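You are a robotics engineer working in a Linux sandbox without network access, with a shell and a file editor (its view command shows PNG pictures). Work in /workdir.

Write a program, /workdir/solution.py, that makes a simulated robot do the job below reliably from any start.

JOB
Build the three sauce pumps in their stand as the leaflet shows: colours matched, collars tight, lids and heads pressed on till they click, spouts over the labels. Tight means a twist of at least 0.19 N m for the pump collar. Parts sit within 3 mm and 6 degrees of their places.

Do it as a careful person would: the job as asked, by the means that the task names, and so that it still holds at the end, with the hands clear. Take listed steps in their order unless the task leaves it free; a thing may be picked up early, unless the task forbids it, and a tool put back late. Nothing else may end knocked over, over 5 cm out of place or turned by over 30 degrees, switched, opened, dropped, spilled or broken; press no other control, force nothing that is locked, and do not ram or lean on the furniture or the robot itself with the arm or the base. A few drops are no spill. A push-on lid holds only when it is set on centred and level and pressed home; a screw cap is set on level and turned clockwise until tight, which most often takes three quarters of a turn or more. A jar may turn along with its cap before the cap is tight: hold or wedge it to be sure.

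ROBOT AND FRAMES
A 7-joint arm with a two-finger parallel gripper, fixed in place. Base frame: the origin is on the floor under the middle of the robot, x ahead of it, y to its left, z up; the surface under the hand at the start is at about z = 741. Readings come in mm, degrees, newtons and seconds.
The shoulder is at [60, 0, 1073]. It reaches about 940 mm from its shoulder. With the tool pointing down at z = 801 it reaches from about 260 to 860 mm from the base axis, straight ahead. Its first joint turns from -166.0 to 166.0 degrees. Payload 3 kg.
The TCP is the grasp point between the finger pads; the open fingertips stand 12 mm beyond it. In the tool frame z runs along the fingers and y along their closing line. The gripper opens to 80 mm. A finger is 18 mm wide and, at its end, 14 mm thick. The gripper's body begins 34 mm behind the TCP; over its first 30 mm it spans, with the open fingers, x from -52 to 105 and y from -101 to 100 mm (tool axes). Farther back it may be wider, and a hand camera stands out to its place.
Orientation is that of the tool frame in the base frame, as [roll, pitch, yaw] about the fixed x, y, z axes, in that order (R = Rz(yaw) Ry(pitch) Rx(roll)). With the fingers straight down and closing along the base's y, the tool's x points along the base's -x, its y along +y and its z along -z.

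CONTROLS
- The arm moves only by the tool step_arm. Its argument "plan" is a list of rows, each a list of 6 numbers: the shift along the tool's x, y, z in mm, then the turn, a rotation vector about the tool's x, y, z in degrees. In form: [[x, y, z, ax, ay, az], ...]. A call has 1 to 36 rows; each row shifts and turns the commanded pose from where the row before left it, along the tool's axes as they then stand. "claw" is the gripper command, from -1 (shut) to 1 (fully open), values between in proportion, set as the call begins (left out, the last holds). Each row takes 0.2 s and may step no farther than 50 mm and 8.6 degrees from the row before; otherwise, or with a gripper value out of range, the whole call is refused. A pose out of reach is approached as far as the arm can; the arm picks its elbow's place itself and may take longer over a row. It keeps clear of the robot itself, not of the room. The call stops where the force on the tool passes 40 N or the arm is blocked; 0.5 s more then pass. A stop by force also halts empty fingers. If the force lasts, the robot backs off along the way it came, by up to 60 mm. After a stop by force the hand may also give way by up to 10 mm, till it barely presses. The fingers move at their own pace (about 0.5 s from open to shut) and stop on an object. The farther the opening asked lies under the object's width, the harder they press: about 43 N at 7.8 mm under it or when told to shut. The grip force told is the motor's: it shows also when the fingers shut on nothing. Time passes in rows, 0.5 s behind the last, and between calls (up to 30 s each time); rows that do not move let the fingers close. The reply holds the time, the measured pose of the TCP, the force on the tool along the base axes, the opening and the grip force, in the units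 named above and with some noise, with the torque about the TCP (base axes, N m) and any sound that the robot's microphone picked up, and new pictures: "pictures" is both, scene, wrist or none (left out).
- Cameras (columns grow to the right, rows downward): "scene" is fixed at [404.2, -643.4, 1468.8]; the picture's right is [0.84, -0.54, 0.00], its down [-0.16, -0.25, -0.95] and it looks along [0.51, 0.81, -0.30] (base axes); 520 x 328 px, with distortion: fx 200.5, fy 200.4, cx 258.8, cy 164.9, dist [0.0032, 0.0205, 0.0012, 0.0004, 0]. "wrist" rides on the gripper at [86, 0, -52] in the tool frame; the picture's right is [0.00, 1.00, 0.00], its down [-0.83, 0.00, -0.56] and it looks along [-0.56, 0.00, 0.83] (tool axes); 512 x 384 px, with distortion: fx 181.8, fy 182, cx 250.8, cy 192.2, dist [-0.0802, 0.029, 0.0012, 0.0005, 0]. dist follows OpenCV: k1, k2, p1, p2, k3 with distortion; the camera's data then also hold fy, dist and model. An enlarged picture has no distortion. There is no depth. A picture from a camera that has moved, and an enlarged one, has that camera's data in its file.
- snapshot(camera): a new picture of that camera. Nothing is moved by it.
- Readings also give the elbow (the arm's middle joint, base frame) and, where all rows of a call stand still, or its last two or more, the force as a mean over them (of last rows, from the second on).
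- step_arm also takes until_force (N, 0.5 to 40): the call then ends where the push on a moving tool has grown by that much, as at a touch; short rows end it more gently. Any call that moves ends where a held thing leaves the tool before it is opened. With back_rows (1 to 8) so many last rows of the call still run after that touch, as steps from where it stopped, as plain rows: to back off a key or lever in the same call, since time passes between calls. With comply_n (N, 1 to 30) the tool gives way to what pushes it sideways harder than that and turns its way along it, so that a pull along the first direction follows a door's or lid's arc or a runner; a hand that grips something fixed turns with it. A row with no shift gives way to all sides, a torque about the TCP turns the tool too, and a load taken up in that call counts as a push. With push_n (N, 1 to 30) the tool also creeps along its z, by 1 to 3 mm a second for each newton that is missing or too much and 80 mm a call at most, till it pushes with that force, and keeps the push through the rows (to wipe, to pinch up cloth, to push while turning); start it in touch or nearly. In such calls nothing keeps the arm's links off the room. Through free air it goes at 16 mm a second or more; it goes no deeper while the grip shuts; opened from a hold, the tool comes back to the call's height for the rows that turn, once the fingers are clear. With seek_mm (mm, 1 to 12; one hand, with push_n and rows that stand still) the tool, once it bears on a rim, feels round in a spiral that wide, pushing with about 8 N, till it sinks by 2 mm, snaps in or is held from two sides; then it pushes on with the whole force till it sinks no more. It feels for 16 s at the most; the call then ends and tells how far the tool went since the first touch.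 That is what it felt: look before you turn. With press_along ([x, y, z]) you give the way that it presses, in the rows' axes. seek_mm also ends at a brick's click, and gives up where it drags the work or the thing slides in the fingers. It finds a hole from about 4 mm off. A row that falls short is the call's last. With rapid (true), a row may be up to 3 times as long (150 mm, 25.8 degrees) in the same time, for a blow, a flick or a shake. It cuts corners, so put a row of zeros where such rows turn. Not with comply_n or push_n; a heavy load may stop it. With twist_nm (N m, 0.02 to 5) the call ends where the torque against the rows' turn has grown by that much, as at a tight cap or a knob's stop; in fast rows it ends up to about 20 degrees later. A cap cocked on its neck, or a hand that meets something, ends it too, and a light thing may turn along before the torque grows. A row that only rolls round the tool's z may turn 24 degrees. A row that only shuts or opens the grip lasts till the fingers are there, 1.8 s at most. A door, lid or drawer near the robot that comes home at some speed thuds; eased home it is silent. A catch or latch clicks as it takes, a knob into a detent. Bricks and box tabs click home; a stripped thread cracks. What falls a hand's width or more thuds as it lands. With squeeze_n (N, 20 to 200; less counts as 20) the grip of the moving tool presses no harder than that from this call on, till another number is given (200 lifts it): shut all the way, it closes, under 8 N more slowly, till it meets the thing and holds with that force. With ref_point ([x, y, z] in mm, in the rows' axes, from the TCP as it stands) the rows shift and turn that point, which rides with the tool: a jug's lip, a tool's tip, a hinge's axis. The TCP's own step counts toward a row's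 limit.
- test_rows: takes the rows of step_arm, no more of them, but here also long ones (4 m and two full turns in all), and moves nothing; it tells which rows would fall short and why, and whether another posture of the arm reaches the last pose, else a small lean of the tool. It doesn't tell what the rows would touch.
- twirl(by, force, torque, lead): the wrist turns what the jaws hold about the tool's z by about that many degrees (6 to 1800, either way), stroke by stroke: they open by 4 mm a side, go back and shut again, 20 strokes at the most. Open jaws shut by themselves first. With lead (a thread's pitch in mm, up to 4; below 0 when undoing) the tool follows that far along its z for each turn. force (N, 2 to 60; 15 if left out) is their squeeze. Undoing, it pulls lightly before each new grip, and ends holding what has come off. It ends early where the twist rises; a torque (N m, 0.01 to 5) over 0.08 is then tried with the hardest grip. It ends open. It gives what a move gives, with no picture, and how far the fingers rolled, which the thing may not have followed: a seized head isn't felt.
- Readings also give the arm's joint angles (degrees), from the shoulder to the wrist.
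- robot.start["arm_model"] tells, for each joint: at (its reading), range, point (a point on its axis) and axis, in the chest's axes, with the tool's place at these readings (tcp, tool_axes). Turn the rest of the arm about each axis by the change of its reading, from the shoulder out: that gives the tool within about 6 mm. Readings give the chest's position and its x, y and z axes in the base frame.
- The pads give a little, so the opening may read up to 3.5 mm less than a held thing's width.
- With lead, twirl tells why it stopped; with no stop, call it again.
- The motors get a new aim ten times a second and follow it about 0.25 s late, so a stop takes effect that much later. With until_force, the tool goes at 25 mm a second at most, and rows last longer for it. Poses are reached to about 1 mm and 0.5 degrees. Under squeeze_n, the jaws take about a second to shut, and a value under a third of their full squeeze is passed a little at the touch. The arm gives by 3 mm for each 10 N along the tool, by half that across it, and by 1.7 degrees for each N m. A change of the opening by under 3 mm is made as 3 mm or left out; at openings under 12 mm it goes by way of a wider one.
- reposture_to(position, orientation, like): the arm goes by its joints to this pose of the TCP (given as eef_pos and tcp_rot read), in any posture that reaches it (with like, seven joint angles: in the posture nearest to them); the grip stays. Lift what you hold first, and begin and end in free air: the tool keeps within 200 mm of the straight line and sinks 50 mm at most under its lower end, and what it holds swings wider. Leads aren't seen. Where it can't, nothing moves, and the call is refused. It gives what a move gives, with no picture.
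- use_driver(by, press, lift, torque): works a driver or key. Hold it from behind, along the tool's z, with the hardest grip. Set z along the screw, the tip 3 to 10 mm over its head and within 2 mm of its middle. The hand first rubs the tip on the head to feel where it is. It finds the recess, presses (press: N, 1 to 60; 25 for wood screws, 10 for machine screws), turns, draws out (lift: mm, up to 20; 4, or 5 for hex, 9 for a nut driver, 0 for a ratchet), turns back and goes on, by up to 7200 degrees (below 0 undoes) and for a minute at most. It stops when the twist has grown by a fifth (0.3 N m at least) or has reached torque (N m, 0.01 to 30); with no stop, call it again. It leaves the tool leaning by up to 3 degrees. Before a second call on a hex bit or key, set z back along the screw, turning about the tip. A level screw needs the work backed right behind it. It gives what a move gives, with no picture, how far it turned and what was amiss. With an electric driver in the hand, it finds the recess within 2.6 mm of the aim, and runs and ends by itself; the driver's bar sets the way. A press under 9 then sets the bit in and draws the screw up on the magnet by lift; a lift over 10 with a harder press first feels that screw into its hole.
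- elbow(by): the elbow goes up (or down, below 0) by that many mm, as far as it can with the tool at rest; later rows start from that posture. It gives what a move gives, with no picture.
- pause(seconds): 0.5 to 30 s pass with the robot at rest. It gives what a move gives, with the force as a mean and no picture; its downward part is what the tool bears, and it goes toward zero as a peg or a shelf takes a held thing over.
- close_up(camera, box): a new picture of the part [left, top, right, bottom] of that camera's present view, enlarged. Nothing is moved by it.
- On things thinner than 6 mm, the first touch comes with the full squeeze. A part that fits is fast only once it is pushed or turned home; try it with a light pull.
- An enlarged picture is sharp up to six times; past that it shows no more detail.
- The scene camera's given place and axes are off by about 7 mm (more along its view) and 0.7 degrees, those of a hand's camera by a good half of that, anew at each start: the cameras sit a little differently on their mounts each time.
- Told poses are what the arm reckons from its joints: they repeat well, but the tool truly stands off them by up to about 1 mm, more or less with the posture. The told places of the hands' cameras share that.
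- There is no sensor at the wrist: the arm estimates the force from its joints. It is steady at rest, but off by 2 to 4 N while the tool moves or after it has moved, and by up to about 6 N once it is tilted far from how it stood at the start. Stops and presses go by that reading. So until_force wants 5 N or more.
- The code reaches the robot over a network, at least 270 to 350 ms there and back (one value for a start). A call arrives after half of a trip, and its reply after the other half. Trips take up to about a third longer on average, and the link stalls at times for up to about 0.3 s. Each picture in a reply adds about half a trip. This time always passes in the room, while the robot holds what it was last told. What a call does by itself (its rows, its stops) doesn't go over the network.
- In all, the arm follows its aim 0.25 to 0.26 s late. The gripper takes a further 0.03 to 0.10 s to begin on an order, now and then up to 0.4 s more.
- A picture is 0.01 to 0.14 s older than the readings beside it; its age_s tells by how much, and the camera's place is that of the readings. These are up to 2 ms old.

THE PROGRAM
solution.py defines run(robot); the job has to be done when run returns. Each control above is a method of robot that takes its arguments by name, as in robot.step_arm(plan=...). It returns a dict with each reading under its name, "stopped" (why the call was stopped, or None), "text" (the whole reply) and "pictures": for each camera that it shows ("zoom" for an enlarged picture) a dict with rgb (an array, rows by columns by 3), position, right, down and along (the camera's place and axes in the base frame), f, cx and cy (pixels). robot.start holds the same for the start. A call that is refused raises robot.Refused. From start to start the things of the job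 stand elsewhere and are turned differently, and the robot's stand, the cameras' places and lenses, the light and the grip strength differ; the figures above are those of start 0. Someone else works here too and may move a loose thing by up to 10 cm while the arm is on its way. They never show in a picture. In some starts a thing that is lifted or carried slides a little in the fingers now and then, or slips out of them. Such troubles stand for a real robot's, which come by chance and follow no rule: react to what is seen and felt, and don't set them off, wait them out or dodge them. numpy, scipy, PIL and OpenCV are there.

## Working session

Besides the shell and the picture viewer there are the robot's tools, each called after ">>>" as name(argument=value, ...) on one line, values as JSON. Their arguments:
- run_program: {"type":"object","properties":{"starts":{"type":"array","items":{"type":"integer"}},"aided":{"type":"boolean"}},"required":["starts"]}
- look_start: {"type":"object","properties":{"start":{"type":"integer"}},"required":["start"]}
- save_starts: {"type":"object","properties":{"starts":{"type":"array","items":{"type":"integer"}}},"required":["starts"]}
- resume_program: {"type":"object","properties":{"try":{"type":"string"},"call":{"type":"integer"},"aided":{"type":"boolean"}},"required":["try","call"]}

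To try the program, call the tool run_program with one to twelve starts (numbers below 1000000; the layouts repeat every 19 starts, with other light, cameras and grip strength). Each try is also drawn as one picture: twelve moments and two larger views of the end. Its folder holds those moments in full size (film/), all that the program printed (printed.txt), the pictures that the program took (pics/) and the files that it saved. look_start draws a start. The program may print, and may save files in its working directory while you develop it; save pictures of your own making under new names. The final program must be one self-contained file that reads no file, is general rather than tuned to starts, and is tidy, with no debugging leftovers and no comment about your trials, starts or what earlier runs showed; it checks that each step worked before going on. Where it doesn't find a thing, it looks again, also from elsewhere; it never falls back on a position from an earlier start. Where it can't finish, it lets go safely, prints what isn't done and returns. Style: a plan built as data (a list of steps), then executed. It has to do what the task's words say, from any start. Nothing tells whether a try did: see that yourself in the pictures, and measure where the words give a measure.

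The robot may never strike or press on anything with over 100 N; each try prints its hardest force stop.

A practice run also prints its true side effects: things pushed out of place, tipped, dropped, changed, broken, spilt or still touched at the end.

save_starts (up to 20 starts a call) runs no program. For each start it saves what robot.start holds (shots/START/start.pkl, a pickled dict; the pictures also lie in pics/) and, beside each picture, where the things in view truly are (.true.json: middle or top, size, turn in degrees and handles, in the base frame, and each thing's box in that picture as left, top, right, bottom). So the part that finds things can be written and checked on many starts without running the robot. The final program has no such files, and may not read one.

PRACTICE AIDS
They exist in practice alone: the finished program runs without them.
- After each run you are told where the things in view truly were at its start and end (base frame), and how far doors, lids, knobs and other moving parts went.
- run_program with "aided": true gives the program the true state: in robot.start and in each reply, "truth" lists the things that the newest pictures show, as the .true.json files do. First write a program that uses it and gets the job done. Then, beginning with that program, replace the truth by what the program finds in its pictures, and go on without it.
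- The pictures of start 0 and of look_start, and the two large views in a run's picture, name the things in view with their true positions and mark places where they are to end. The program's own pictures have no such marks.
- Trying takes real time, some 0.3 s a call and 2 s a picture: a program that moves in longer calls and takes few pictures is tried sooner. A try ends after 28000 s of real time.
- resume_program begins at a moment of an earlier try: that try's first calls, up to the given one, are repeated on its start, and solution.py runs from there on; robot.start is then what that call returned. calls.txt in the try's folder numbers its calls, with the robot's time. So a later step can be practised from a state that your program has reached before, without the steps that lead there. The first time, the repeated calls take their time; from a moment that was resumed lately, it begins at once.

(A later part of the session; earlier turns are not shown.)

```bash
cd /workdir && cat dev/src/30_view.py dev/src/40_search.py
```

```text
# ---------------------------------------------------------------- pictures

# Ranges of hue, saturation and brightness, with the table top taken as a grey of brightness 1.
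PAINTS = {
    "tomato": ((-15, 7), (0.3, 1), (0.35, 9)),
    "mustard": ((37, 65), (0.38, 1), (0.6, 9)),
    "barbecue": ((8, 28), (0.2, 1), (0.15, 1.5)),
    "wood": ((26, 42), (0.3, 0.85), (0.45, 9)),
    "blue": ((190, 270), (0.14, 1), (0.25, 9)),
    "white": ((-90, 270), (0, 0.27), (1.2, 9)),
    "black": ((-90, 270), (0, 0.4), (0, 0.85)),
    "table": ((-90, 270), (0, 0.13), (0.6, 1.35)),
}


def camera_of(picture):
    camera = pose(picture["position"])
    camera[:3, :3] = Rotation.from_matrix(np.array([picture[axis] for axis in ("right", "down", "along")]).T).as_matrix()
    return camera


class Lens:
    """What all pictures of a run share: the camera's error on its mount and the table's colour."""

    def __init__(self):
        self.mount, self.grey = np.eye(4), np.full(3, 100, np.float32)

    def balance(self, views):
        """Takes the usual dull colour in these views as the table's."""
        colours = np.vstack([view.smooth[:view.size[1] * 3 // 5].reshape(-1, 3) for view in views])
        top = colours.max(1)
        dull = colours[(colours.min(1) > 0.68 * top) & (top > 45) & (top < 175)]
        self.grey = np.median(dull if len(dull) else colours, 0)
        for view in views:
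            view.paints = self.paints_in(view.smooth)

    def paints_in(self, image):
        """For each pixel, one bit for each paint that it may show."""
        hsv = cv2.cvtColor(image / self.grey, cv2.COLOR_RGB2HSV)
        hsv[..., 0] = wrap(hsv[..., 0] - 90) + 90
        return sum(cv2.inRange(hsv, *zip(*ranges)) & (1 << bit) for bit, ranges in enumerate(PAINTS.values()))


class View:
    """A picture of the wrist camera, with the hand as it stood then."""

    def __init__(self, picture, tool, gap, lens):
        self.tool, self.gap, self.lens = tool, gap, lens
        self.told = camera_of(picture)
        self.focal = np.array([picture["f"], picture.get("fy", picture["f"])])
        self.middle = np.array([picture["cx"], picture["cy"]])
        self.distortion = np.array(picture.get("dist", np.zeros(5)), float)
        self.rgb = np.asarray(picture["rgb"])
        self.size = np.array(self.rgb.shape[1::-1])
        self.smooth = cv2.GaussianBlur(self.rgb.astype(np.float32), (0, 0), 0.8)
        self.paints = lens.paints_in(self.smooth)

    @property
    def camera(self):
        return self.told @ self.lens.mount

    @property
    def eye(self):
        return self.camera[:3, 3]

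    def pixels(self, points):
        local = apply(inverse(self.camera), points)
        x, y = (np.clip(local[..., k] / np.maximum(local[..., 2], 1e-3), -9, 9) for k in (0, 1))
        k1, k2, p1, p2, k3 = self.distortion
        r2 = x * x + y * y
        gain = 1 + r2 * (k1 + r2 * (k2 + r2 * k3)) + 2 * (p1 * y + p2 * x)
        return np.stack([x * gain + p2 * r2, y * gain + p1 * r2], -1) * self.focal + self.middle

    def scale(self, point):
        """Pixels for each mm at this point."""
        return self.focal[0] / max(apply(inverse(self.camera), point)[2], 30)

    def shows(self, points, things=()):
        """Which points lie in the picture, hidden neither by the hand nor by these things."""
        seen = (np.abs(self.pixels(points) - (self.size - 1) / 2) < self.size / 2 - 4).all(-1)
        back = inverse(self.tool)
        local, eye = apply(back, points), apply(back, self.eye)
        for low, high in hand_boxes(self.gap)[:5]:
            seen &= ~Block(low, high).hides(local, eye)
        for thing in things:
            seen[seen] = ~thing.hides(points[seen], self.eye)
        return seen

    def painted(self, points, paints):
        """Whether the picture shows these paints at these points."""
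        bits = np.array([1 << list(PAINTS).index(paint) for paint in paints], np.uint8)
        pixels = np.clip(np.rint(self.pixels(points)), 0, self.size - 1).astype(int)
        return (self.paints[pixels[..., 1], pixels[..., 0]] & bits) > 0

    def without(self, things):
        """This view with no paint where these things are."""
        view = copy.copy(self)
        view.paints = self.paints.copy()
        for thing in things:
            points = thing.shell()
            pixels = self.pixels(points[self.shows(points)]).astype(np.int32)
            if len(pixels):
                for thickness in (cv2.FILLED, 5):
                    cv2.drawContours(view.paints, [cv2.convexHull(pixels)], 0, 0, thickness)
        return view

    def outline(self, thing, others, spacing):
        """The visible edge points of a thing, with their pixels and the normals there."""
        points, tangents = thing.edges(self.eye, spacing / self.scale(thing.centre()))
        seen = self.shows(points, [thing, *others])
        points, pixels = points[seen], self.pixels(points[seen])
        along = unit(self.pixels(points + 0.01 * tangents[seen]) - pixels)
        return points, pixels, along[:, ::-1] * [1, -1]


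def sample(image, pixels):
    """The image at a two-dimensional array of pixels."""
    return cv2.remap(image, pixels.astype(np.float32), None, cv2.INTER_LINEAR, borderMode=cv2.BORDER_REPLICATE)


def crossings(view, pixels, normals, reach):
    """Where edges cross the normal of each pixel: their offsets, and their strengths from 0 to 1."""
    steps = np.arange(-reach - 2.0, reach + 2.5)
    line = pixels[:, None] + steps[:, None] * normals[:, None]
    aside = normals[:, None, ::-1] * [1.5, -1.5]
    colour = sum(sample(view.smooth, line + side * aside) for side in (-1, 0, 1)) / 3
    change = length(colour[:, 2:] - colour[:, :-2])
    left, mid, right = change[:, :-2], change[:, 1:-1], change[:, 2:]
    peak = (mid > left) & (mid >= right)
    offsets = steps[2:-2] + peak * 0.5 * (right - left) / np.maximum(2 * mid - left - right, 1e-6)
    sharp = np.maximum(mid - 5, 0)
    return offsets, peak * sharp / (sharp + 20)


def fit(thing, views, freedom, others=(), reach=4.0, axes=np.eye(3), mount_freedom=(0,) * 6):
    """Moves a thing so that its outline lies on the edges within reach (mm) in the views.

    freedom tells how far it may be off along and about the axes; mount_freedom tells the same
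    for the camera on its mount. Returns the share of the outline that lies on edges.
    """
    prior = np.array([*freedom, *mount_freedom], float)
    moved = np.zeros(12)
    for share in (1.0, 0.4, 0.0):
        centre, lines = thing.centre(), []
        for view in views:
            points, pixels, normals = view.outline(thing, others, 4)
            if len(points) < 8:
                continue
            span = int(np.clip(max(share * reach, 0.7) * view.scale(centre), 3, 40))
            pull = np.stack([((view.pixels(points + 0.01 * axis) - pixels) * normals).sum(1) * 100
                             for axis in np.eye(3)], 1)
            back = -view.camera[:3, :3]
            slopes = np.hstack([pull @ axes, np.radians(np.cross(points - centre, pull)) @ axes,
                                pull @ back, np.radians(np.cross(points - view.eye, pull)) @ back])
            near = max(1.2, 0.35 * view.scale(centre))
            lines.append((slopes * prior, span, near, *crossings(view, pixels, normals, span)))
        if not lines:
            return 0.0
        step = np.zeros(12)
        for narrow in np.linspace(0, 1, 8):
            matrix, push, hits = np.eye(12), -moved, []
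            for slopes, span, near, offsets, strengths in lines:
                width = (0.6 * span) ** (1 - narrow) * max(0.9, 0.15 * span) ** narrow
                miss = offsets - (slopes @ step)[:, None]
                votes = strengths * np.exp(-0.5 * (miss / width) ** 2)
                weights = 0.5 / (votes.sum(1) + 0.15) / width ** 2
                matrix = matrix + slopes.T @ (slopes * (weights * votes.sum(1))[:, None])
                push = push + slopes.T @ (weights * (votes * offsets).sum(1))
                hits.append(np.minimum(1, 4 * strengths * (np.abs(miss) < near)).max(1))
            step = np.linalg.solve(matrix, push)
        moved += step
        step *= prior
        thing.pose = pose(axes @ step[:3]) @ turned_about(centre, axes @ step[3:6]) @ thing.pose
        views[0].lens.mount = views[0].lens.mount @ pose(step[6:9], step[9:])
    hits = np.concatenate(hits)
    return hits.sum() / max(25, len(hits))


# ---------------------------------------------------------------- searching

# The level circles (radius, height) by which an upright thing is spotted.
RIMS = {
    "stand": [(43, 46), (39, 46)], "jar": [(38, 95), (35, 95)], "lid": [(41.4, 8), (12.5, 24)],
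    "barrel": [(16, 112), (8.8, 112)], "collar": [(21, 24), (7.3, 25)], "head": [(15, 19)],
}
GRID = 2.0
SURE = 0.45


def roundness(views, grid, rims):
    """How well the pictures show these level circles round each point of a grid."""
    total, weight = 0.0, 0.05
    for radius, height in rims:
        cells = int(radius / GRID) + 3
        y, x = GRID * np.mgrid[-cells:cells + 1, -cells:cells + 1]
        ring = np.exp(-0.5 * (np.hypot(x, y) - radius) ** 2)
        ring = ring / ring.sum() * np.exp(2j * np.arctan2(y, x))
        points = grid + height * UP
        for view in views:
            steep = unit(view.eye - points[::6, ::6])[..., 2]
            trust = cv2.resize(view.shows(points[::6, ::6]) * (steep > 0.35) * steep ** 2, grid.shape[1::-1])
            flat = sample(view.smooth, view.pixels(points))
            gx, gy = cv2.Sobel(flat, -1, 1, 0), cv2.Sobel(flat, -1, 0, 1)
            xx, xy, yy = ((one * other) @ np.ones(3, np.float32) for one, other in ((gx, gx), (gx, gy), (gy, gy)))
            norm = xx + yy + 50 ** 2
            total = total + trust * (cv2.filter2D((xx - yy) / norm, -1, ring.real)
                                     + cv2.filter2D(2 * xy / norm, -1, ring.imag))
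            weight = weight + trust
    return total / weight


def likeness(thing, views, turn, places, budget=64, core=np.inf):
    """How well the colours suit the thing, turned so, at each of these places: its paints on its
    faces and not just beside them. Only faces within core of the vertical through its place count."""
    points, normals = apply(turn, thing.points), thing.normals @ turn[:3, :3].T
    usable = np.isin(thing.paints, list(PAINTS)) & (normals[:, 2] > -0.3) & (length(points[:, :2]) < core)
    usable &= ((thing.points - thing.middle * UP) * thing.normals).sum(1) > -4
    chosen = np.random.default_rng(0).permutation(np.flatnonzero(usable))[:budget]
    points, normals, paints = points[chosen], normals[chosen], thing.paints[chosen]
    total, weight = np.zeros(len(places)), np.full(len(places), 0.1)
    for view in views if len(chosen) else ():
        centres = places + points.mean(0)
        sight = unit(view.eye - centres)
        seen = view.shows(centres) & (sight[:, 2] > 0.4)
        facing, spots = sight[seen] @ normals.T, places[seen, None] + points
        front, rim = np.clip(facing - 0.1, 0, 1), np.abs(facing) < 0.4
        inside = (front * view.painted(spots, paints)).sum(1) / (front.sum(1) + 1e-6)
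        beside = (rim * view.painted(spots + 6 * normals, paints)).sum(1) / (rim.sum(1) + 1e-6)
        trust = sight[seen, 2] ** 2 * np.minimum(1, 10 * front.mean(1))
        total[seen] += trust * (inside - 0.7 * beside)
        weight[seen] += trust
    return total / weight


def peaks(places, scores, apart, count):
    """The indices of the best places that lie at least so far apart."""
    left, best = np.flatnonzero(scores > 0.1), []
    while len(left) and len(best) < count:
        best.append(left[np.argmax(scores[left])])
        left = left[length((places[left] - places[best[-1]])[:, :2]) >= apart]
    return best


def best_turns(thing, views, places):
    """For each place, the turn about the vertical that suits the colours best, and how well."""
    angles = np.arange(0, 360, min(10, 300 / thing.radius))
    table = np.array([likeness(thing, views, pose(turn=angle * UP), places) for angle in angles])
    return angles[table.argmax(0)], table.max(0)


def guesses_by_rim(thing, views, places, round_scores, count):
    """Likely poses of an upright thing, from the roundness at these places and from its colours."""
    order = np.argsort(-round_scores)[:6000]
    order = order[peaks(places[order], round_scores[order], 8, 150)]
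    places = places[order]
    core = RIMS[thing.kind][0][0] + 1
    scores = round_scores[order] * (0.4 + likeness(thing, views, np.eye(4), places, core=core))
    places = places[peaks(places, scores, 12, count)]
    angles = best_turns(thing, views, places)[0] if len(thing.solids) > 1 else 0 * places[:, 0]
    return [pose(place, angle * UP) for place, angle in zip(places, angles)]


def guesses_by_paint(thing, views, places, count):
    """Likely poses of an upright thing, from its colours alone."""
    for budget, keep in ((8, 3000), (48, 400)):
        places = places[np.argsort(-likeness(thing, views, np.eye(4), places, budget, 28))[:keep]]
    angles, scores = best_turns(thing, views, places)
    return [pose(places[index], angles[index] * UP) for index in peaks(places, scores, 12, count)]


def guesses_lying(thing, views, others, places, count):
    """Likely poses of a thing that may lie in any way, its painted piece at one of these places in space."""
    paints = [paint for paint in PAINTS if paint in thing.paints]
    core = RIMS.get(thing.kind, [[9]])[0][0] + 1
    piece = thing.points[np.isin(thing.paints, paints) & (length(thing.points[:, :2]) < core)]
    middle, halves = piece.mean(0), np.ptp(piece, axis=0)[1:] / 2
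    radius, ring = length(halves), np.array([heading(angle) for angle in range(0, 360, 45)])
    bare = [view.without(others) for view in views]
    places = places[sum(view.shows(places) * (view.painted(places[:, None], paints).any(1) - 0.4) for view in bare) > 0.7]
    alone, weight = 0.0, 0.3
    for view in bare:
        inner, outer = (view.painted((places[:, None] + size * ring)[:, :, None], paints).any(2).mean(1)
                        for size in (0.7 * halves.min(), radius + 5))
        alone, weight = alone + view.shows(places) * inner * (1 - outer), weight + view.shows(places)
    spins = range(0, 360, 30 if thing.kind == "head" else 360)
    guesses, alone = [], alone / weight
    for blob in peaks(places, alone, radius + 10, count):
        near = np.flatnonzero(length(places - places[blob]) < 0.6 * radius + 8)
        near = places[near[np.argsort(-alone[near])[:int(15 * radius)]]]
        for tilt in range(0, 181, 30):
            angles = np.linspace(0, 360, 1 + int(radius * np.sin(np.radians(tilt))), endpoint=False)
            turns = [pose(turn=tilt * heading(angle)) @ pose(turn=spin * UP) @ pose(-middle)
                     for angle in angles for spin in spins]
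            table = np.array([likeness(thing, views, turn, near, 32) for turn in turns])
            best = np.argsort(-table.max(1))[:8 if tilt == 90 else 3]
            guesses += [pose(near[table[index].argmax()]) @ turns[index] for index in best]
    return guesses


def coloured(thing, views, others):
    """How fully, from 0 to 1, a thing shows each of its paints in the view that shows that paint best."""
    points, normals = thing.shell(), thing.normals @ thing.pose[:3, :3].T
    shares = {paint: 0.0 for paint in PAINTS if paint in thing.paints}
    for view in views:
        seen = np.isin(thing.paints, list(shares)) & ((unit(view.eye - points) * normals).sum(1) > 0.2)
        seen[seen] = view.shows(points[seen], [thing, *others])
        hits = view.painted(points[seen], thing.paints[seen])
        for paint in shares:
            own = hits[thing.paints[seen] == paint]
            shares[paint] = max(shares[paint], (own.sum() + 0.4) / (len(own) + 2))
    return min(1.0, min(shares.values()) / {"jar": 0.55, "plunger": 0.3}.get(thing.kind, 0.9))


def match(thing, views, freedom, others, reach=6.0, axes=np.eye(3)):
    """Fits a thing to the nearest views and tells, from 0 to 1, how well it suits them."""
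    centre = thing.centre()
    ends = apply(thing.pose, thing.middle * [[1, 1, 0], [1, 1, 1], [1, 1, 2]])
    near = sorted((view for view in views if view.shows(ends).any()), key=lambda view: length(view.eye - centre))
    return fit(thing, near[:3], freedom, others, reach, axes) * coloured(thing, near[:5], others)


def free_on_table(thing):
    """How far a thing that rests on the table may be off, along and about the base axes."""
    spins = len(thing.solids) > 1 or isinstance(thing.solids[0], Block) or 30 < tilt_of(thing.pose) < 170
    return 5, 5, 0, 0, 0, 8 * spins


class Scene:
    """What is known of the things on the table, of its height and of the outline of its top."""

    def __init__(self):
        self.stand, self.leaflet = Thing("stand"), Thing("leaflet")
        self.racks = [Thing("rack"), Thing("rack")]
        self.parts = [Thing(kind, sauce if kind in ("jar", "lid", "head") else None)
                      for kind in ("jar", "lid", "barrel", "plunger", "collar", "head") for sauce in SAUCES]
        self.table, self.top, self.misses = None, None, 0

    def others(self, *left_out):
        things = [self.stand, self.leaflet, *self.racks, *self.parts]
        return [thing for thing in things if thing.pose is not None and thing not in left_out]

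    def fitted(self, kind, sauce):
        """The thing of this kind that is in this sauce's pump, or None."""
        if kind == "stand":
            return self.stand
        return next((part for part in self.parts if part.kind == kind and part.pump == sauce), None)

    def grid(self, centre, half_sizes, step=GRID):
        """Points on the table round a centre, in rows along the stand."""
        x, y = np.meshgrid(*(np.arange(-half, half + step, step) for half in half_sizes))
        yaw = 0 if self.stand.pose is None else bearing(self.stand.pose[:, 0])
        return apply(pose((*centre[:2], self.table), yaw * UP), np.dstack([x, y, 0 * x]))

    def whole_table(self, step=GRID):
        return self.grid(self.stand.centre(), (640, 480), step)

    def on_table(self, points, margin=0.0):
        sides = unit(np.roll(self.top, -1, 0) - self.top)[:, ::-1] * [-1, 1]
        return (points[..., :2] @ sides.T - (self.top * sides).sum(1)).min(-1) > margin

    def find_stand(self, view):
        """Looks for the stand's middle ring in one view, at any height near the table's usual one."""
        self.table, self.stand.pose, found = TABLE_ABOUT, None, []
        grid = self.grid(view.tool[:3, 3], (380, 380))
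        for rise in np.arange(-24, 25, 8):
            scores = roundness([view], grid + rise * UP, RIMS["stand"]).ravel()
            for guess in guesses_by_rim(self.stand, [view], (grid + rise * UP).reshape(-1, 3), scores, 2):
                self.stand.pose = guess
                quality = match(self.stand, [view], (8, 8, 8, 0, 0, 3), ())
                rings = apply(self.stand.pose, lattice([-RING_PITCH, 0, RING_PITCH], [0], [47]))
                found.append((quality * view.shows(rings).mean(), self.stand.pose))
        quality, best = max(found, key=lambda entry: entry[0], default=(0, None))
        self.stand.pose = best if quality > SURE else None
        return quality > SURE

    def find_table_top(self, views):
        """Takes the table top as the hull of the grey patch on which the stand is."""
        grid = self.grid(self.stand.centre(), (800, 600), 8)
        grey = sum(view.shows(grid) * (view.painted(grid[..., None, :], ["table"])[..., 0] - 0.6) for view in views)
        grey = cv2.morphologyEx(np.uint8(grey > 0), cv2.MORPH_OPEN, np.ones((3, 3)))
        _, labels, stats, _ = cv2.connectedComponentsWithStats(grey)
        beside = np.unique(labels[(length(grid - self.stand.centre()) < 270) & (grey > 0)])
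        patch = np.isin(labels, beside[stats[beside, cv2.CC_STAT_AREA] > 40])
        self.top = cv2.convexHull(np.float32(grid[patch if patch.any() else labels == 0][:, :2]))[:, 0]

    def find_leaflet(self, views):
        """Looks near the stand for the white board's foot and sides."""
        board = self.leaflet.solids[0]
        foot, sides = np.linspace(-200, 200, 16), np.linspace(10, 120, 5)
        inner = apply(board.at, np.vstack([lattice(foot, [7], [0]), lattice([-203, 203], sides, [0])]))
        outer = np.vstack([lattice(foot, [-8], [0]), apply(board.at, lattice([-221, 221], sides, [0]))])
        places = self.grid(self.stand.centre(), (300, 400), 8).reshape(-1, 3)
        places = places[length(places[:, :2]) > length(self.stand.centre()[:2])]
        edge = sum(view.painted(places[:, None] + lattice([-12, 12], [-12, 12], [0]), ["white"]).std(1)
                   * view.shows(places) for view in views)
        places, found = places[np.argsort(-edge)[:600]], []
        for angle in bearing(self.stand.centre()) - 90 + np.arange(-60, 61, 2):
            inside, outside = (places[:, None] + apply(pose(turn=angle * UP), points) for points in (inner, outer))
            scores = sum(view.shows(places) * (1.0 * view.painted(inside, ["white"])
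                                               - view.painted(outside, ["white"])).mean(1) for view in views)
            found.append((scores.max(), pose(places[scores.argmax()], angle * UP)))
        self.leaflet.pose = max(found, key=lambda entry: entry[0])[1]
        if fit(self.leaflet, views, (8, 8, 0, 0, 0, 2), reach=10) < 0.4:
            self.leaflet.pose = None

    def guesses(self, thing, views, grid, rims, count):
        """Poses worth trying for a thing that stands upright somewhere on the grid."""
        free = self.on_table(grid, -80 * (1 + self.misses)) & self.vacant(thing, grid) & (length(grid[..., :2]) < 1020)
        if thing.kind in RIMS:
            guesses = guesses_by_rim(thing, views, grid[free], rims[free], count)
        else:
            guesses = guesses_by_paint(thing, views, grid[::2, ::2][free[::2, ::2]], count)
        if thing.kind in ("plunger", "barrel"):
            guesses += [hole for hole in self.holes() if length(grid - hole[:3, 3]).min() < 10]
        return guesses

    def holes(self):
        return [rack.pose @ pose((x, 0, 5.5)) for rack in self.racks if rack.pose is not None for x in (-60, 0, 60)]

    def vacant(self, thing, places):
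        """Which of the places have no other thing on them; a place in a rack's hole is a little raised."""
        sunk = places[..., 2].min() > self.table + 3
        points = self.cloud(self.others(thing, *(self.racks if sunk else ())), self.stand.centre(), 2000)
        tree = cKDTree(points[:, :2])
        room = 5 if thing.kind in ("barrel", "plunger") else 14
        return tree.query(places[..., :2], distance_upper_bound=room)[0] > room

    @staticmethod
    def cloud(things, centre, radius):
        """The surface points of these things within a radius."""
        points = [thing.shell() for thing in things if length(thing.centre() - centre) < radius + thing.radius]
        points = np.concatenate(points + [np.zeros((0, 3))])
        return points[length(points - centre) < radius]

    def rate(self, thing, views, guesses, freedom=None):
        """Fits the thing from each guess; gives (quality, pose), best first. A fit to another known thing is void."""
        trial, others, rated = copy.copy(thing), self.others(thing), []
        reach = 16 if thing.kind == "rack" else 9 if freedom else 6
        twins = [other.centre() for other in others if other.kind == thing.kind]
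        for trial.pose in guesses:
            quality = match(trial, views, freedom or free_on_table(trial), others, reach)
            rated.append((quality * all(length(trial.centre() - twin) > 15 for twin in twins), trial.pose))
        return sorted(rated, key=lambda entry: -entry[0])

    def guesses_fallen(self, thing, views, grid, count):
        """Poses worth trying for a thing that lies on the grid or leans on another thing there."""
        places = grid[self.on_table(grid, -30 * (1 + self.misses))]
        places = (places[:, None] + np.outer(np.arange(8, 50, 5), UP)).reshape(-1, 3)
        return guesses_lying(thing, views, self.others(thing), places, count)

    def find(self, things, views, grid):
        """Looks on the grid for these things, standing upright; returns those that it found."""
        found, rims, rated = [], {}, {}
        for thing in things:
            if thing.kind in RIMS and thing.kind not in rims:
                rims[thing.kind] = roundness(views, grid, RIMS[thing.kind])
            if str(thing) not in rated or thing.kind == "rack":
                count = 3 + 4 * sum(str(other) == str(thing) for other in things)
                rated[str(thing)] = self.rate(thing, views, self.guesses(thing, views, grid, rims.get(thing.kind), count))
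            thing.quality, best = next((entry for entry in rated[str(thing)] if self.vacant(thing, entry[1][:3, 3])),
                                       (0, None))
            thing.rated = rated[str(thing)]  #DBG
            if thing.quality > SURE:
                thing.pose = best
                found.append(thing)
        return found
```

```bash
cd /workdir && cat dev/src/50_arm.py dev/src/70_scout.py
```

```text
# ---------------------------------------------------------------- the arm

DOWN = np.diag([-1.0, 1.0, -1.0, 1.0])
WRIST_RANGE = (-105, 195)
STRETCH_RANGE = (205, 711)
THREAD_PITCH = 3.0
MOST_TWIST = 0.65


class Setback(Exception):
    """Something did not go as meant; the step may be tried again."""


def aimed(point, yaw, pitch=0.0, roll=0.0):
    """The tool at a point, fingers down and camera looking toward yaw; pitch leans the fingers that way."""
    return pose(point, yaw * UP) @ pose(turn=(0, -pitch, 0)) @ pose(turn=(roll, 0, 0)) @ DOWN


def leaning(start, end):
    """The smallest turn, as a rotation vector, that takes one direction to another."""
    axis = np.cross(start, end)
    return unit(axis) * np.degrees(np.arctan2(length(axis), np.dot(start, end)))


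def claw_for(gap):
    return float(gap) / 40 - 1


class Arm:
    """The robot's controls in terms of poses: aim is the commanded pose, tool the measured one, and grip
    that of the held part in the tool frame. The twists read with open fingers tell that reading's zero."""

    def __init__(self, robot):
        self.robot, self.lens, self.clicked = robot, Lens(), False
        self.held, self.grip, self.idle_twists = None, np.eye(4), deque(maxlen=14)
        self.note(robot.start)
        self.aim = self.tool
        chest = np.array(robot.start["chest axes"], float)
        self.shoulder = np.array(robot.start["chest position"]) + robot.start["arm_model"]["point"][1] @ chest
        self.wide = View(robot.snapshot(camera="wrist")["pictures"]["wrist"], self.tool, self.gap, self.lens)
        self.lens.balance([self.wide])

    def note(self, reply):
        self.tool = pose(reply["eef_pos"])
        self.tool[:3, :3] = Rotation.from_euler("xyz", reply["tcp_rot"], degrees=True).as_matrix()
        self.gap, self.joints = reply["finger_gap"], reply["joint angles"]
        self.force, self.torque = np.array(reply["ft_force"]), np.array(reply["ft_torque"])
        if reply["gripper_force"] < 5:
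            self.idle_twists.append(self.torque[2])
        heard = " ".join(line for line in reply["text"].splitlines() if line.startswith("heard"))
        self.clicked |= "snap" in heard or "click" in heard
        if self.held:
            self.held.pose = self.tool @ self.grip
        return reply

    def view_of(self, picture):
        """The view in a picture; the camera's told place tells where the tool has come to rest."""
        self.tool = camera_of(picture) @ inverse(self.wide.told) @ self.wide.tool
        if self.held:
            self.held.pose = self.tool @ self.grip
        return View(picture, self.tool, self.gap, self.lens)

    def look(self):
        return self.view_of(self.robot.snapshot(camera="wrist")["pictures"]["wrist"])

    def close_up(self, points, margin=10):
        """An enlarged view of these points."""
        pixels = self.wide.pixels(apply(self.wide.tool @ inverse(self.tool), points))
        size = self.wide.size
        low, high = np.clip([pixels.min(0) - margin, pixels.max(0) + margin], 0, size)
        half = size / 2 * np.clip(((high - low) / size).max(), 1 / 6, 1)
        middle = np.clip((low + high) / 2, half, size - half)
        reply = self.robot.close_up(camera="wrist", box=[*map(float, middle - half), *map(float, middle + half)])
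        return self.view_of(reply["pictures"]["zoom"])

    def polar(self, tool):
        """A pose as the arm meets it: distance, bearing, height, the wrist's turn and the lean."""
        offset = tool[:3, 3] - self.shoulder
        local = pose(turn=-bearing(offset) * UP) @ tool
        lean = leaning(-UP, local[:3, 2])
        wrist = wrap(bearing(-(pose(turn=-lean) @ local)[:, 0]) - 45) + 45
        return np.array([length(offset[:2]), bearing(offset), tool[2, 3], wrist, *lean[:2]])

    def from_polar(self, distance, angle, height, wrist=0.0, lean_x=0.0, lean_y=0.0):
        point = self.shoulder * [1, 1, 0] + distance * heading(angle) + height * UP
        return pose(point, angle * UP) @ pose(turn=(lean_x, lean_y, 0)) @ aimed((0, 0, 0), wrist)

    def stretch(self, tool):
        """The distance from the shoulder to the wrist at this pose."""
        shoulder = apply(inverse(tool), self.shoulder)
        return np.hypot(shoulder[2] + 207, length(shoulder[:2]) - 88)

    def reaches(self, tool):
        return (STRETCH_RANGE[0] <= self.stretch(tool) <= STRETCH_RANGE[1]
                and WRIST_RANGE[0] <= self.polar(tool)[3] <= WRIST_RANGE[1])

    def within_reach(self, tool):
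        """This pose, shifted toward the base or away from it as far as the arm needs."""
        outward = heading(bearing(tool[:3, 3] - self.shoulder))
        for _ in range(4):
            stretch = self.stretch(tool)
            tool = pose(outward * (np.clip(stretch, STRETCH_RANGE[0] + 5, STRETCH_RANGE[1] - 2) - stretch)) @ tool
        return tool

    def send(self, rows, **options):
        for start in range(0, len(rows), 36):
            reply = self.note(self.robot.step_arm(plan=np.array(rows[start:start + 36], float).tolist(), **options))
            if reply["stopped"]:
                break
        return reply["stopped"]

    def follow(self, poses, stride=48.0, swing=8.4, **options):
        """Runs straight from pose to pose; returns why it stopped early, or None."""
        rows, here = [], self.aim
        for goal in poses:
            shift, turn = (goal - here)[:3, 3], turn_of(inverse(here) @ goal)
            count = int(max(length(shift) / stride, length(turn) / swing)) + 1
            rows += [[*(shift / count) @ (here @ pose(turn=turn * index / count))[:3, :3], *(turn / count)]
                     for index in range(count)]
            here = goal
        stopped = self.send(np.round(rows, 5), **options)
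        self.aim = self.tool if stopped else here
        return stopped

    def settle(self, trust):
        """In free air the tool stands at its aim, so the readings correct the reckoning of it."""
        error = inverse(self.aim) @ self.tool
        if length(error[:3, 3]) > 3 or length(turn_of(error)) > 1.5:
            trust = 1.0
        self.aim = self.aim @ pose(trust * error[:3, 3], trust * turn_of(error))
        return length(error[:3, 3]) + length(turn_of(error))

    def move(self, *poses, **options):
        """Moves through free air."""
        stopped = self.follow(poses, **options)
        if stopped:
            raise Setback(stopped)
        if self.settle(0.3) > 8:
            raise Setback("the arm fell short of its aim")

    def feel(self, goal, force=7.0, stride=5.0):
        """Moves slowly toward a pose and tells whether it met something on the way."""
        way = unit((goal - self.aim)[:3, 3])
        stopped = self.follow([goal], stride=stride, until_force=force)
        if stopped and "force" not in stopped:
            raise Setback(stopped)
        if stopped:
            self.aim = pose(way * ((self.tool - goal)[:3, 3] @ way)) @ goal
        return bool(stopped)

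    def creep(self, goal):
        """Comes down slowly to a pose in free air, and so reaches it exactly."""
        if not self.feel(raised(goal, 2)):
            self.settle(1.0)
            self.feel(goal)

    def bear_down(self, force):
        """Presses down on what the fingers hold with about this force, and keeps pressing."""
        for _ in range(3 * bool(force)):
            self.follow([raised(self.aim, (self.force[2] - force) / 2.4)], stride=3)

    def twist(self, angles, force):
        """Turns what the fingers hold clockwise by these angles, bearing down on it with this force;
        gives the mean twist (N m) over the last of them."""
        twists = []
        self.bear_down(force)
        for angle in angles:
            sink = (force - self.force[2]) / 5 + THREAD_PITCH * angle / 360 if force else 0
            stopped = self.follow([self.aim @ pose(sink * UP, angle * UP)], swing=23.5, twist_nm=MOST_TWIST)
            if stopped:
                log("twist stopped", stopped[:60])  #DBG
                return MOST_TWIST * ("torque" in stopped)
            twists.append(self.torque[2] - np.mean(self.idle_twists))
        log("twist", self.tool[2, 3], self.force, np.array(twists), np.mean(self.idle_twists), np.mean(twists[-8:]))  #DBG
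        return np.mean(twists[-8:])

    def ease(self):
        """Takes the load off what the tool presses on."""
        for _ in range(2):
            if length((self.tool - self.aim)[:3, 3]) > 1.5:
                self.follow([self.tool], stride=5)

    def roll(self, angle):
        """Turns briskly about the tool's own axis in free air."""
        self.move(*(self.aim @ pose(turn=share * angle * UP) for share in (0.5, 1)), swing=23.5)

    def set_gap(self, gap):
        self.send([[0] * 6], claw=claw_for(gap))

    def loose_gap(self):
        """The opening that frees what the fingers hold."""
        return np.clip(self.gap + 16, 28, 80)

    def holds_something(self):
        return self.gap > 1.5

    def straighten(self):
        """Brings the elbow back on top once it has wandered to a side."""
        if abs(self.joints[2]) > 25:
            self.note(self.robot.elbow(by=200))


# ---------------------------------------------------------------- looking round

SURVEY_HEIGHT = 1000.0
FAIR, CLEAR, CERTAIN = 0.35, 0.62, 0.8
TUMBLED = (6, 6, 6, 12, 12, 12)

# How far a built-in part may be off its pump: in all, and along and about the axes.
PLAY = {"barrel": (1.5, 0.7, 0.7, 0.3, 0, 0, 0), "plunger": (2, 0.5, 0.5, 0.3, 0.7, 0.7, 0),
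        "collar": (3, 0.5, 0.5, 3, 0.3, 0.3, 0), "head": (4, 1, 1, 0.5, 0, 0, 6)}


def slips_of(part):
    """Ways in which a part may have moved in the fingers, the smallest first."""
    ways = itertools.product((0, 2, -2), (0, 5, -5, 10, 15, 21), (0, 10, -10, 20, -20, 32, -32),
                             (0, 8, -8) if part.kind == "head" else [0])
    return [pose((0, aside, slide), (0, swing, spin)) for aside, slide, swing, spin in sorted(ways, key=np.linalg.norm)
            if not (aside and (slide or swing))]


class Scout:
    """Takes the camera round and keeps the scene up to date."""

    def __init__(self, arm, scene, planner):
        self.arm, self.scene, self.planner = arm, scene, planner

    def travel(self, goal, **options):
        self.arm.straighten()
        self.arm.move(*self.planner.route(goal), **options)

    def seek_stand(self):
        """Looks for the stand from here, and then ever farther to both sides."""
        arm, first = self.arm, self.arm.polar(self.arm.aim)[1]
        if self.scene.find_stand(arm.wide):
            return
        for distance, angle in itertools.product((570, 440), (0, 33, -33, -66, 66, 99, -99)):
            self.travel(arm.from_polar(distance, np.clip(first + angle, -150, 150), SURVEY_HEIGHT + 10))
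            if self.scene.find_stand(arm.look()):
                return
        raise Setback("the stand is nowhere to be seen")

    def tour(self, aside=0.0):
        """Looks at the table from six places."""
        middle = bearing(self.scene.stand.centre() - self.arm.shoulder) + aside
        for distance, angle in ((390, -32), (390, 0), (390, 32), (640, 28), (640, 0), (640, -28)):
            self.travel(self.arm.from_polar(distance, middle + angle, SURVEY_HEIGHT), claw=1)
            yield self.arm.look()

    def ring_points(self, index):
        return apply(self.scene.stand.pose, [44 * heading(angle) + (RING_PITCH * (index - 1), 0, 47)
                                             for angle in range(0, 360, 30)])

    def calibrate(self):
        """Looks at the stand from many sides, which tells how the camera sits and how high the table is."""
        arm, stand, wide, close = self.arm, self.scene.stand, [], []
        for view in self.tour():
            wide.append(view)
            close.append(arm.close_up(np.vstack([self.ring_points(0), self.ring_points(2)])))
        arm.lens.balance(wide)
        fit(stand, wide, (8, 8, 8, 0, 0, 2), reach=12, mount_freedom=(4, 4, 4, 0.5, 0.5, 0.5))
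        distance, angle, table = arm.polar(stand.pose)[:3]
        for aside, height, wrist, lean in ((-5, 210, 0, 20), (5, 210, 0, -20), (0, 155, 0, 0), (0, 210, 180, 0)):
            self.travel(arm.from_polar(distance - 30, angle + aside, table + height, wrist, lean))
            wide.append(arm.look())
            close += [arm.close_up(self.ring_points(index)) for index in range(3)]
        fit(stand, wide, (5, 5, 5, 0, 0, 2), reach=10, mount_freedom=(4, 4, 8, 0.5, 0.5, 0.5))
        for _ in range(2):
            support = fit(stand, close, (2, 2, 2, 0, 0, 1), reach=2, mount_freedom=(2, 2, 3, 0.5, 0.5, 0.5))
        log("calibrated", support, arm.lens.mount[:3, 3], turn_of(arm.lens.mount), stand.pose[:3, 3], bearing(stand.pose[:, 0]))  #DBG
        if support < 0.6:
            arm.lens.mount = np.eye(4)
            raise Setback("the pictures of the stand don't agree")
        self.scene.table = stand.pose[2, 3]
        return wide

    def survey(self):
        """Finds the stand, the table and everything on it."""
        scene = self.scene
        self.seek_stand()
        views = self.calibrate()
        scene.find_table_top(views)
        scene.find_leaflet(views)
        for aside in (None, 12, -12):
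            missing = [thing for thing in scene.racks + scene.parts if thing.pose is None]
            if any(thing in scene.parts for thing in missing):
                views += list(self.tour(aside)) if aside else []
                scene.find(missing, views, scene.whole_table())
        for part in scene.parts:
            if part.pose is not None and part.quality < CLEAR:
                part.lose()
                with suppress(Setback):
                    self.search(part)

    def refresh(self):
        """Looks whether the loose things near the hand are still there, and follows those that have moved."""
        scene, view, moved = self.scene, self.arm.look(), []
        for thing in scene.others(scene.stand, scene.leaflet, self.arm.held):
            others, trial = scene.others(thing), copy.copy(thing)
            if thing.pump or length((thing.centre() - view.tool[:3, 3])[:2]) > 220:
                continue
            if view.shows(thing.shell()[::4], others).mean() < 0.6:
                continue
            if match(trial, [view], free_on_table(thing), others) < FAIR:
                before = thing.pose
                if scene.find([thing], [view], scene.grid(thing.centre(), (125, 125))):
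                    moved.append(thing)
                log("doubt", thing, before[:3, 3], thing.pose[:3, 3], thing.quality)  #DBG
        return moved

    def confirm(self, part):
        """Takes a close look at a loose part and tells whether it is about where it was taken to be; else it is lost."""
        view, trial = self.arm.close_up(part.shell(), 18), copy.copy(part)
        if match(trial, [view], free_on_table(part), self.scene.others(part)) > FAIR:
            part.pose = trial.pose
        else:
            part.lose()
        return part.pose is not None

    def verify(self, part, views, guesses, freedom=None):
        """Takes a close look at the best of these guesses; gives their qualities and poses."""
        trial, verdicts = copy.copy(part), []
        for quality, trial.pose in self.scene.rate(part, views, guesses, freedom):
            known = any(length((trial.pose - other)[:3, 2:].T * [[40], [1]]).max() < 6 for _, other in verdicts)
            if quality > 0.25 and len(verdicts) < 4 and not known:
                close, others = self.arm.close_up(trial.shell(), 18), self.scene.others(part)
                fit(trial, [close, *views[-3:]], freedom or free_on_table(trial), others)
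                verdicts.append((match(trial, [close], (1, 1, 0, 0, 0, 0), others, 1), trial.pose))
                log("verify", quality, verdicts[-1][0], trial.centre(), tilt_of(trial.pose))  #DBG
                if verdicts[-1][0] > CERTAIN:
                    break
        return verdicts

    def search_near(self, part, place):
        """Looks for a part round a place from three sides: standing on either end, and then lying in any way."""
        arm, scene, views, verdicts = self.arm, self.scene, [], [(0, None)]
        distance, angle = arm.polar(pose(place))[:2]
        distance, grid = np.clip(distance, 420, 690), scene.grid(place, (190, 190))
        for nearer, aside in ((0, 0), (60, 11), (60, -11)):
            self.travel(arm.from_polar(distance - nearer, angle + aside, scene.table + 230), claw=1)
            views.append(arm.look())
            rims = roundness(views, grid, RIMS.get(part.kind, ()))
            guesses = scene.guesses(part, views, grid, rims, 8)
            guesses += [guess @ turned_about(part.middle, (0, 180, 0)) for guess in guesses]
            verdicts += self.verify(part, views, guesses)
            if max(quality for quality, _ in verdicts) > CERTAIN:
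                break
        else:
            spec = SPECS[part.kind]
            guesses = [raised(self.planner.seat(part.kind, sauce), height)
                       for sauce in SAUCES for height in (0, spec.narrows - spec.seat)]
            guesses += scene.guesses_fallen(part, views, scene.grid(place, (240, 240), 5), 5)
            guesses = [guess for _, guess in scene.rate(part, views, guesses, TUMBLED)[:20]]
            verdicts += self.verify(part, views, guesses, TUMBLED)
        quality, best = max(verdicts, key=lambda entry: entry[0])
        part.pose = best if quality > 0.55 else None
        return part.pose is not None

    def search(self, part):
        """Looks for a lost part round its last known place, and then all over the table: after each miss
        from other places and farther out."""
        scene = self.scene
        if part.last is not None and self.search_near(part, part.last):
            return
        views, grid = list(self.tour((0, 12, -12)[scene.misses % 3])), scene.whole_table()
        guesses = scene.guesses(part, views, grid, roundness(views, grid, RIMS.get(part.kind, ())), 8)
        fallen = scene.guesses_fallen(part, views, scene.whole_table(6), 8)
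        rated = scene.rate(part, views, guesses) + scene.rate(part, views, fallen, TUMBLED)
        places = np.reshape([apply(at, part.middle) for _, at in rated], (-1, 3))
        likely = peaks(places, np.array([quality for quality, _ in rated]) - 0.15, 120, 3)
        if not any(self.search_near(part, place) for place in places[likely]):
            scene.misses += 1
            raise Setback(f"the {part} is nowhere to be seen")

    def measure_grip(self, view):
        """Finds how the held part sits in the fingers, which may press a lid oval; tells whether it is seen there."""
        arm, trial, rated = self.arm, copy.copy(self.arm.held), []
        squashes = (1, 0.975, 0.95, 0.93) if trial.kind == "lid" else [1]
        for slip in slips_of(trial):
            start = slip @ arm.grip
            for squash in squashes:
                shape = inverse(start) @ np.diag([1, squash, 1, 1]) @ start
                trial.pose = view.tool @ start @ shape
                quality = fit(trial, [view], (3, 2, 4, 2, 5, 8 * (trial.kind == "head")), axes=view.tool[:3, :3])
                quality *= min(1, 0.45 + coloured(trial, [view], ()))
                grip = inverse(view.tool) @ trial.pose @ inverse(shape)
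                rated.append((quality - 0.01 * min(12, shift_between(grip, arm.grip, trial)), quality, grip))
            _, quality, grip = max(rated, key=lambda entry: entry[0])
            if quality > 0.88:
                break
        log("grip", len(rated), quality, grip[:3, 3], (grip - arm.grip)[:3, 3], turn_of(grip @ inverse(arm.grip)))  #DBG
        self.last = len(rated), quality  #DBG
        if quality > SURE:
            arm.held.pose, arm.grip = view.tool @ grip, grip
        return quality > SURE

    def seated(self, part, sauce):
        """Takes a close look at a part that was put into its pump and tells whether it sits right."""
        points = part.shell()
        view = self.arm.close_up(points[points[:, 2] > points[:, 2].max() - 50], 25)
        quality = fit(part, [view], (3, 3, 4, 2, 2, 0), self.scene.others(part))
        log("seat", quality, (part.pose - self.planner.seat(part.kind, sauce))[:3, 3], tilt_of(part.pose))  #DBG
        snap("seat", view)  #DBG
        if quality < FAIR:
            part.lose()
        return quality >= FAIR and self.planner.sits(part, sauce)

    def spout_error(self, head):
        """Takes a close look at a built-in head and tells how far its spout is turned anticlockwise off the label."""
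        view = self.arm.close_up(apply(head.pose, [55 * heading(angle) + 15 * UP for angle in range(0, 360, 30)]))
        guesses = [head.pose @ pose(turn=spin * UP) for spin in range(0, 360, 6)]
        quality, best = self.scene.rate(head, [view], guesses, (2, 2, 1, 0, 0, 5))[0]
        log("spout", quality, bearing((inverse(self.scene.stand.pose) @ best)[:, 0]))  #DBG
        if quality < SURE:
            raise Setback(f"the {head} is not on its pump")
        head.pose = best
        snap("spout", view)  #DBG
        return bearing((inverse(self.scene.stand.pose) @ best)[:, 0])

    def measure_pump(self, sauce, view):
        """Fits a pump to a close view, first as a whole by its widest part; tells whether it is seen."""
        scene = self.scene
        parts = [part for part in scene.parts if part.pump == sauce]
        widest = parts[:2][-1] if parts else scene.stand
        trial = copy.copy(widest)
        quality = fit(trial, [view], (4, 4, 1, 0, 0, 0) if parts else (4, 4, 0, 0, 0, 0.3), scene.others(widest), 5)
        log("pump", widest, quality, (trial.pose - widest.pose)[:3, 3], trial.pose[2, 3] - scene.table)  #DBG
        if quality < SURE:
            return False
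        rise, widest.pose = (trial.pose - widest.pose)[2, 3], trial.pose
        for part in (part for part in parts if part is not widest):
            part.pose = pose((*widest.pose[:2, 3], part.pose[2, 3] + rise), bearing(part.pose[:, 0]) * UP)
        for part in parts[2:]:
            trial, (reach, *freedom) = copy.copy(part), PLAY[part.kind]
            quality = fit(trial, [view], freedom, scene.others(part), reach)
            if quality > 0: log("pump", part, quality, (trial.pose - part.pose)[:3, 3], trial.pose[2, 3] - scene.table, tilt_of(trial.pose))  #DBG
            if quality > SURE:
                part.pose = trial.pose
        return True
```

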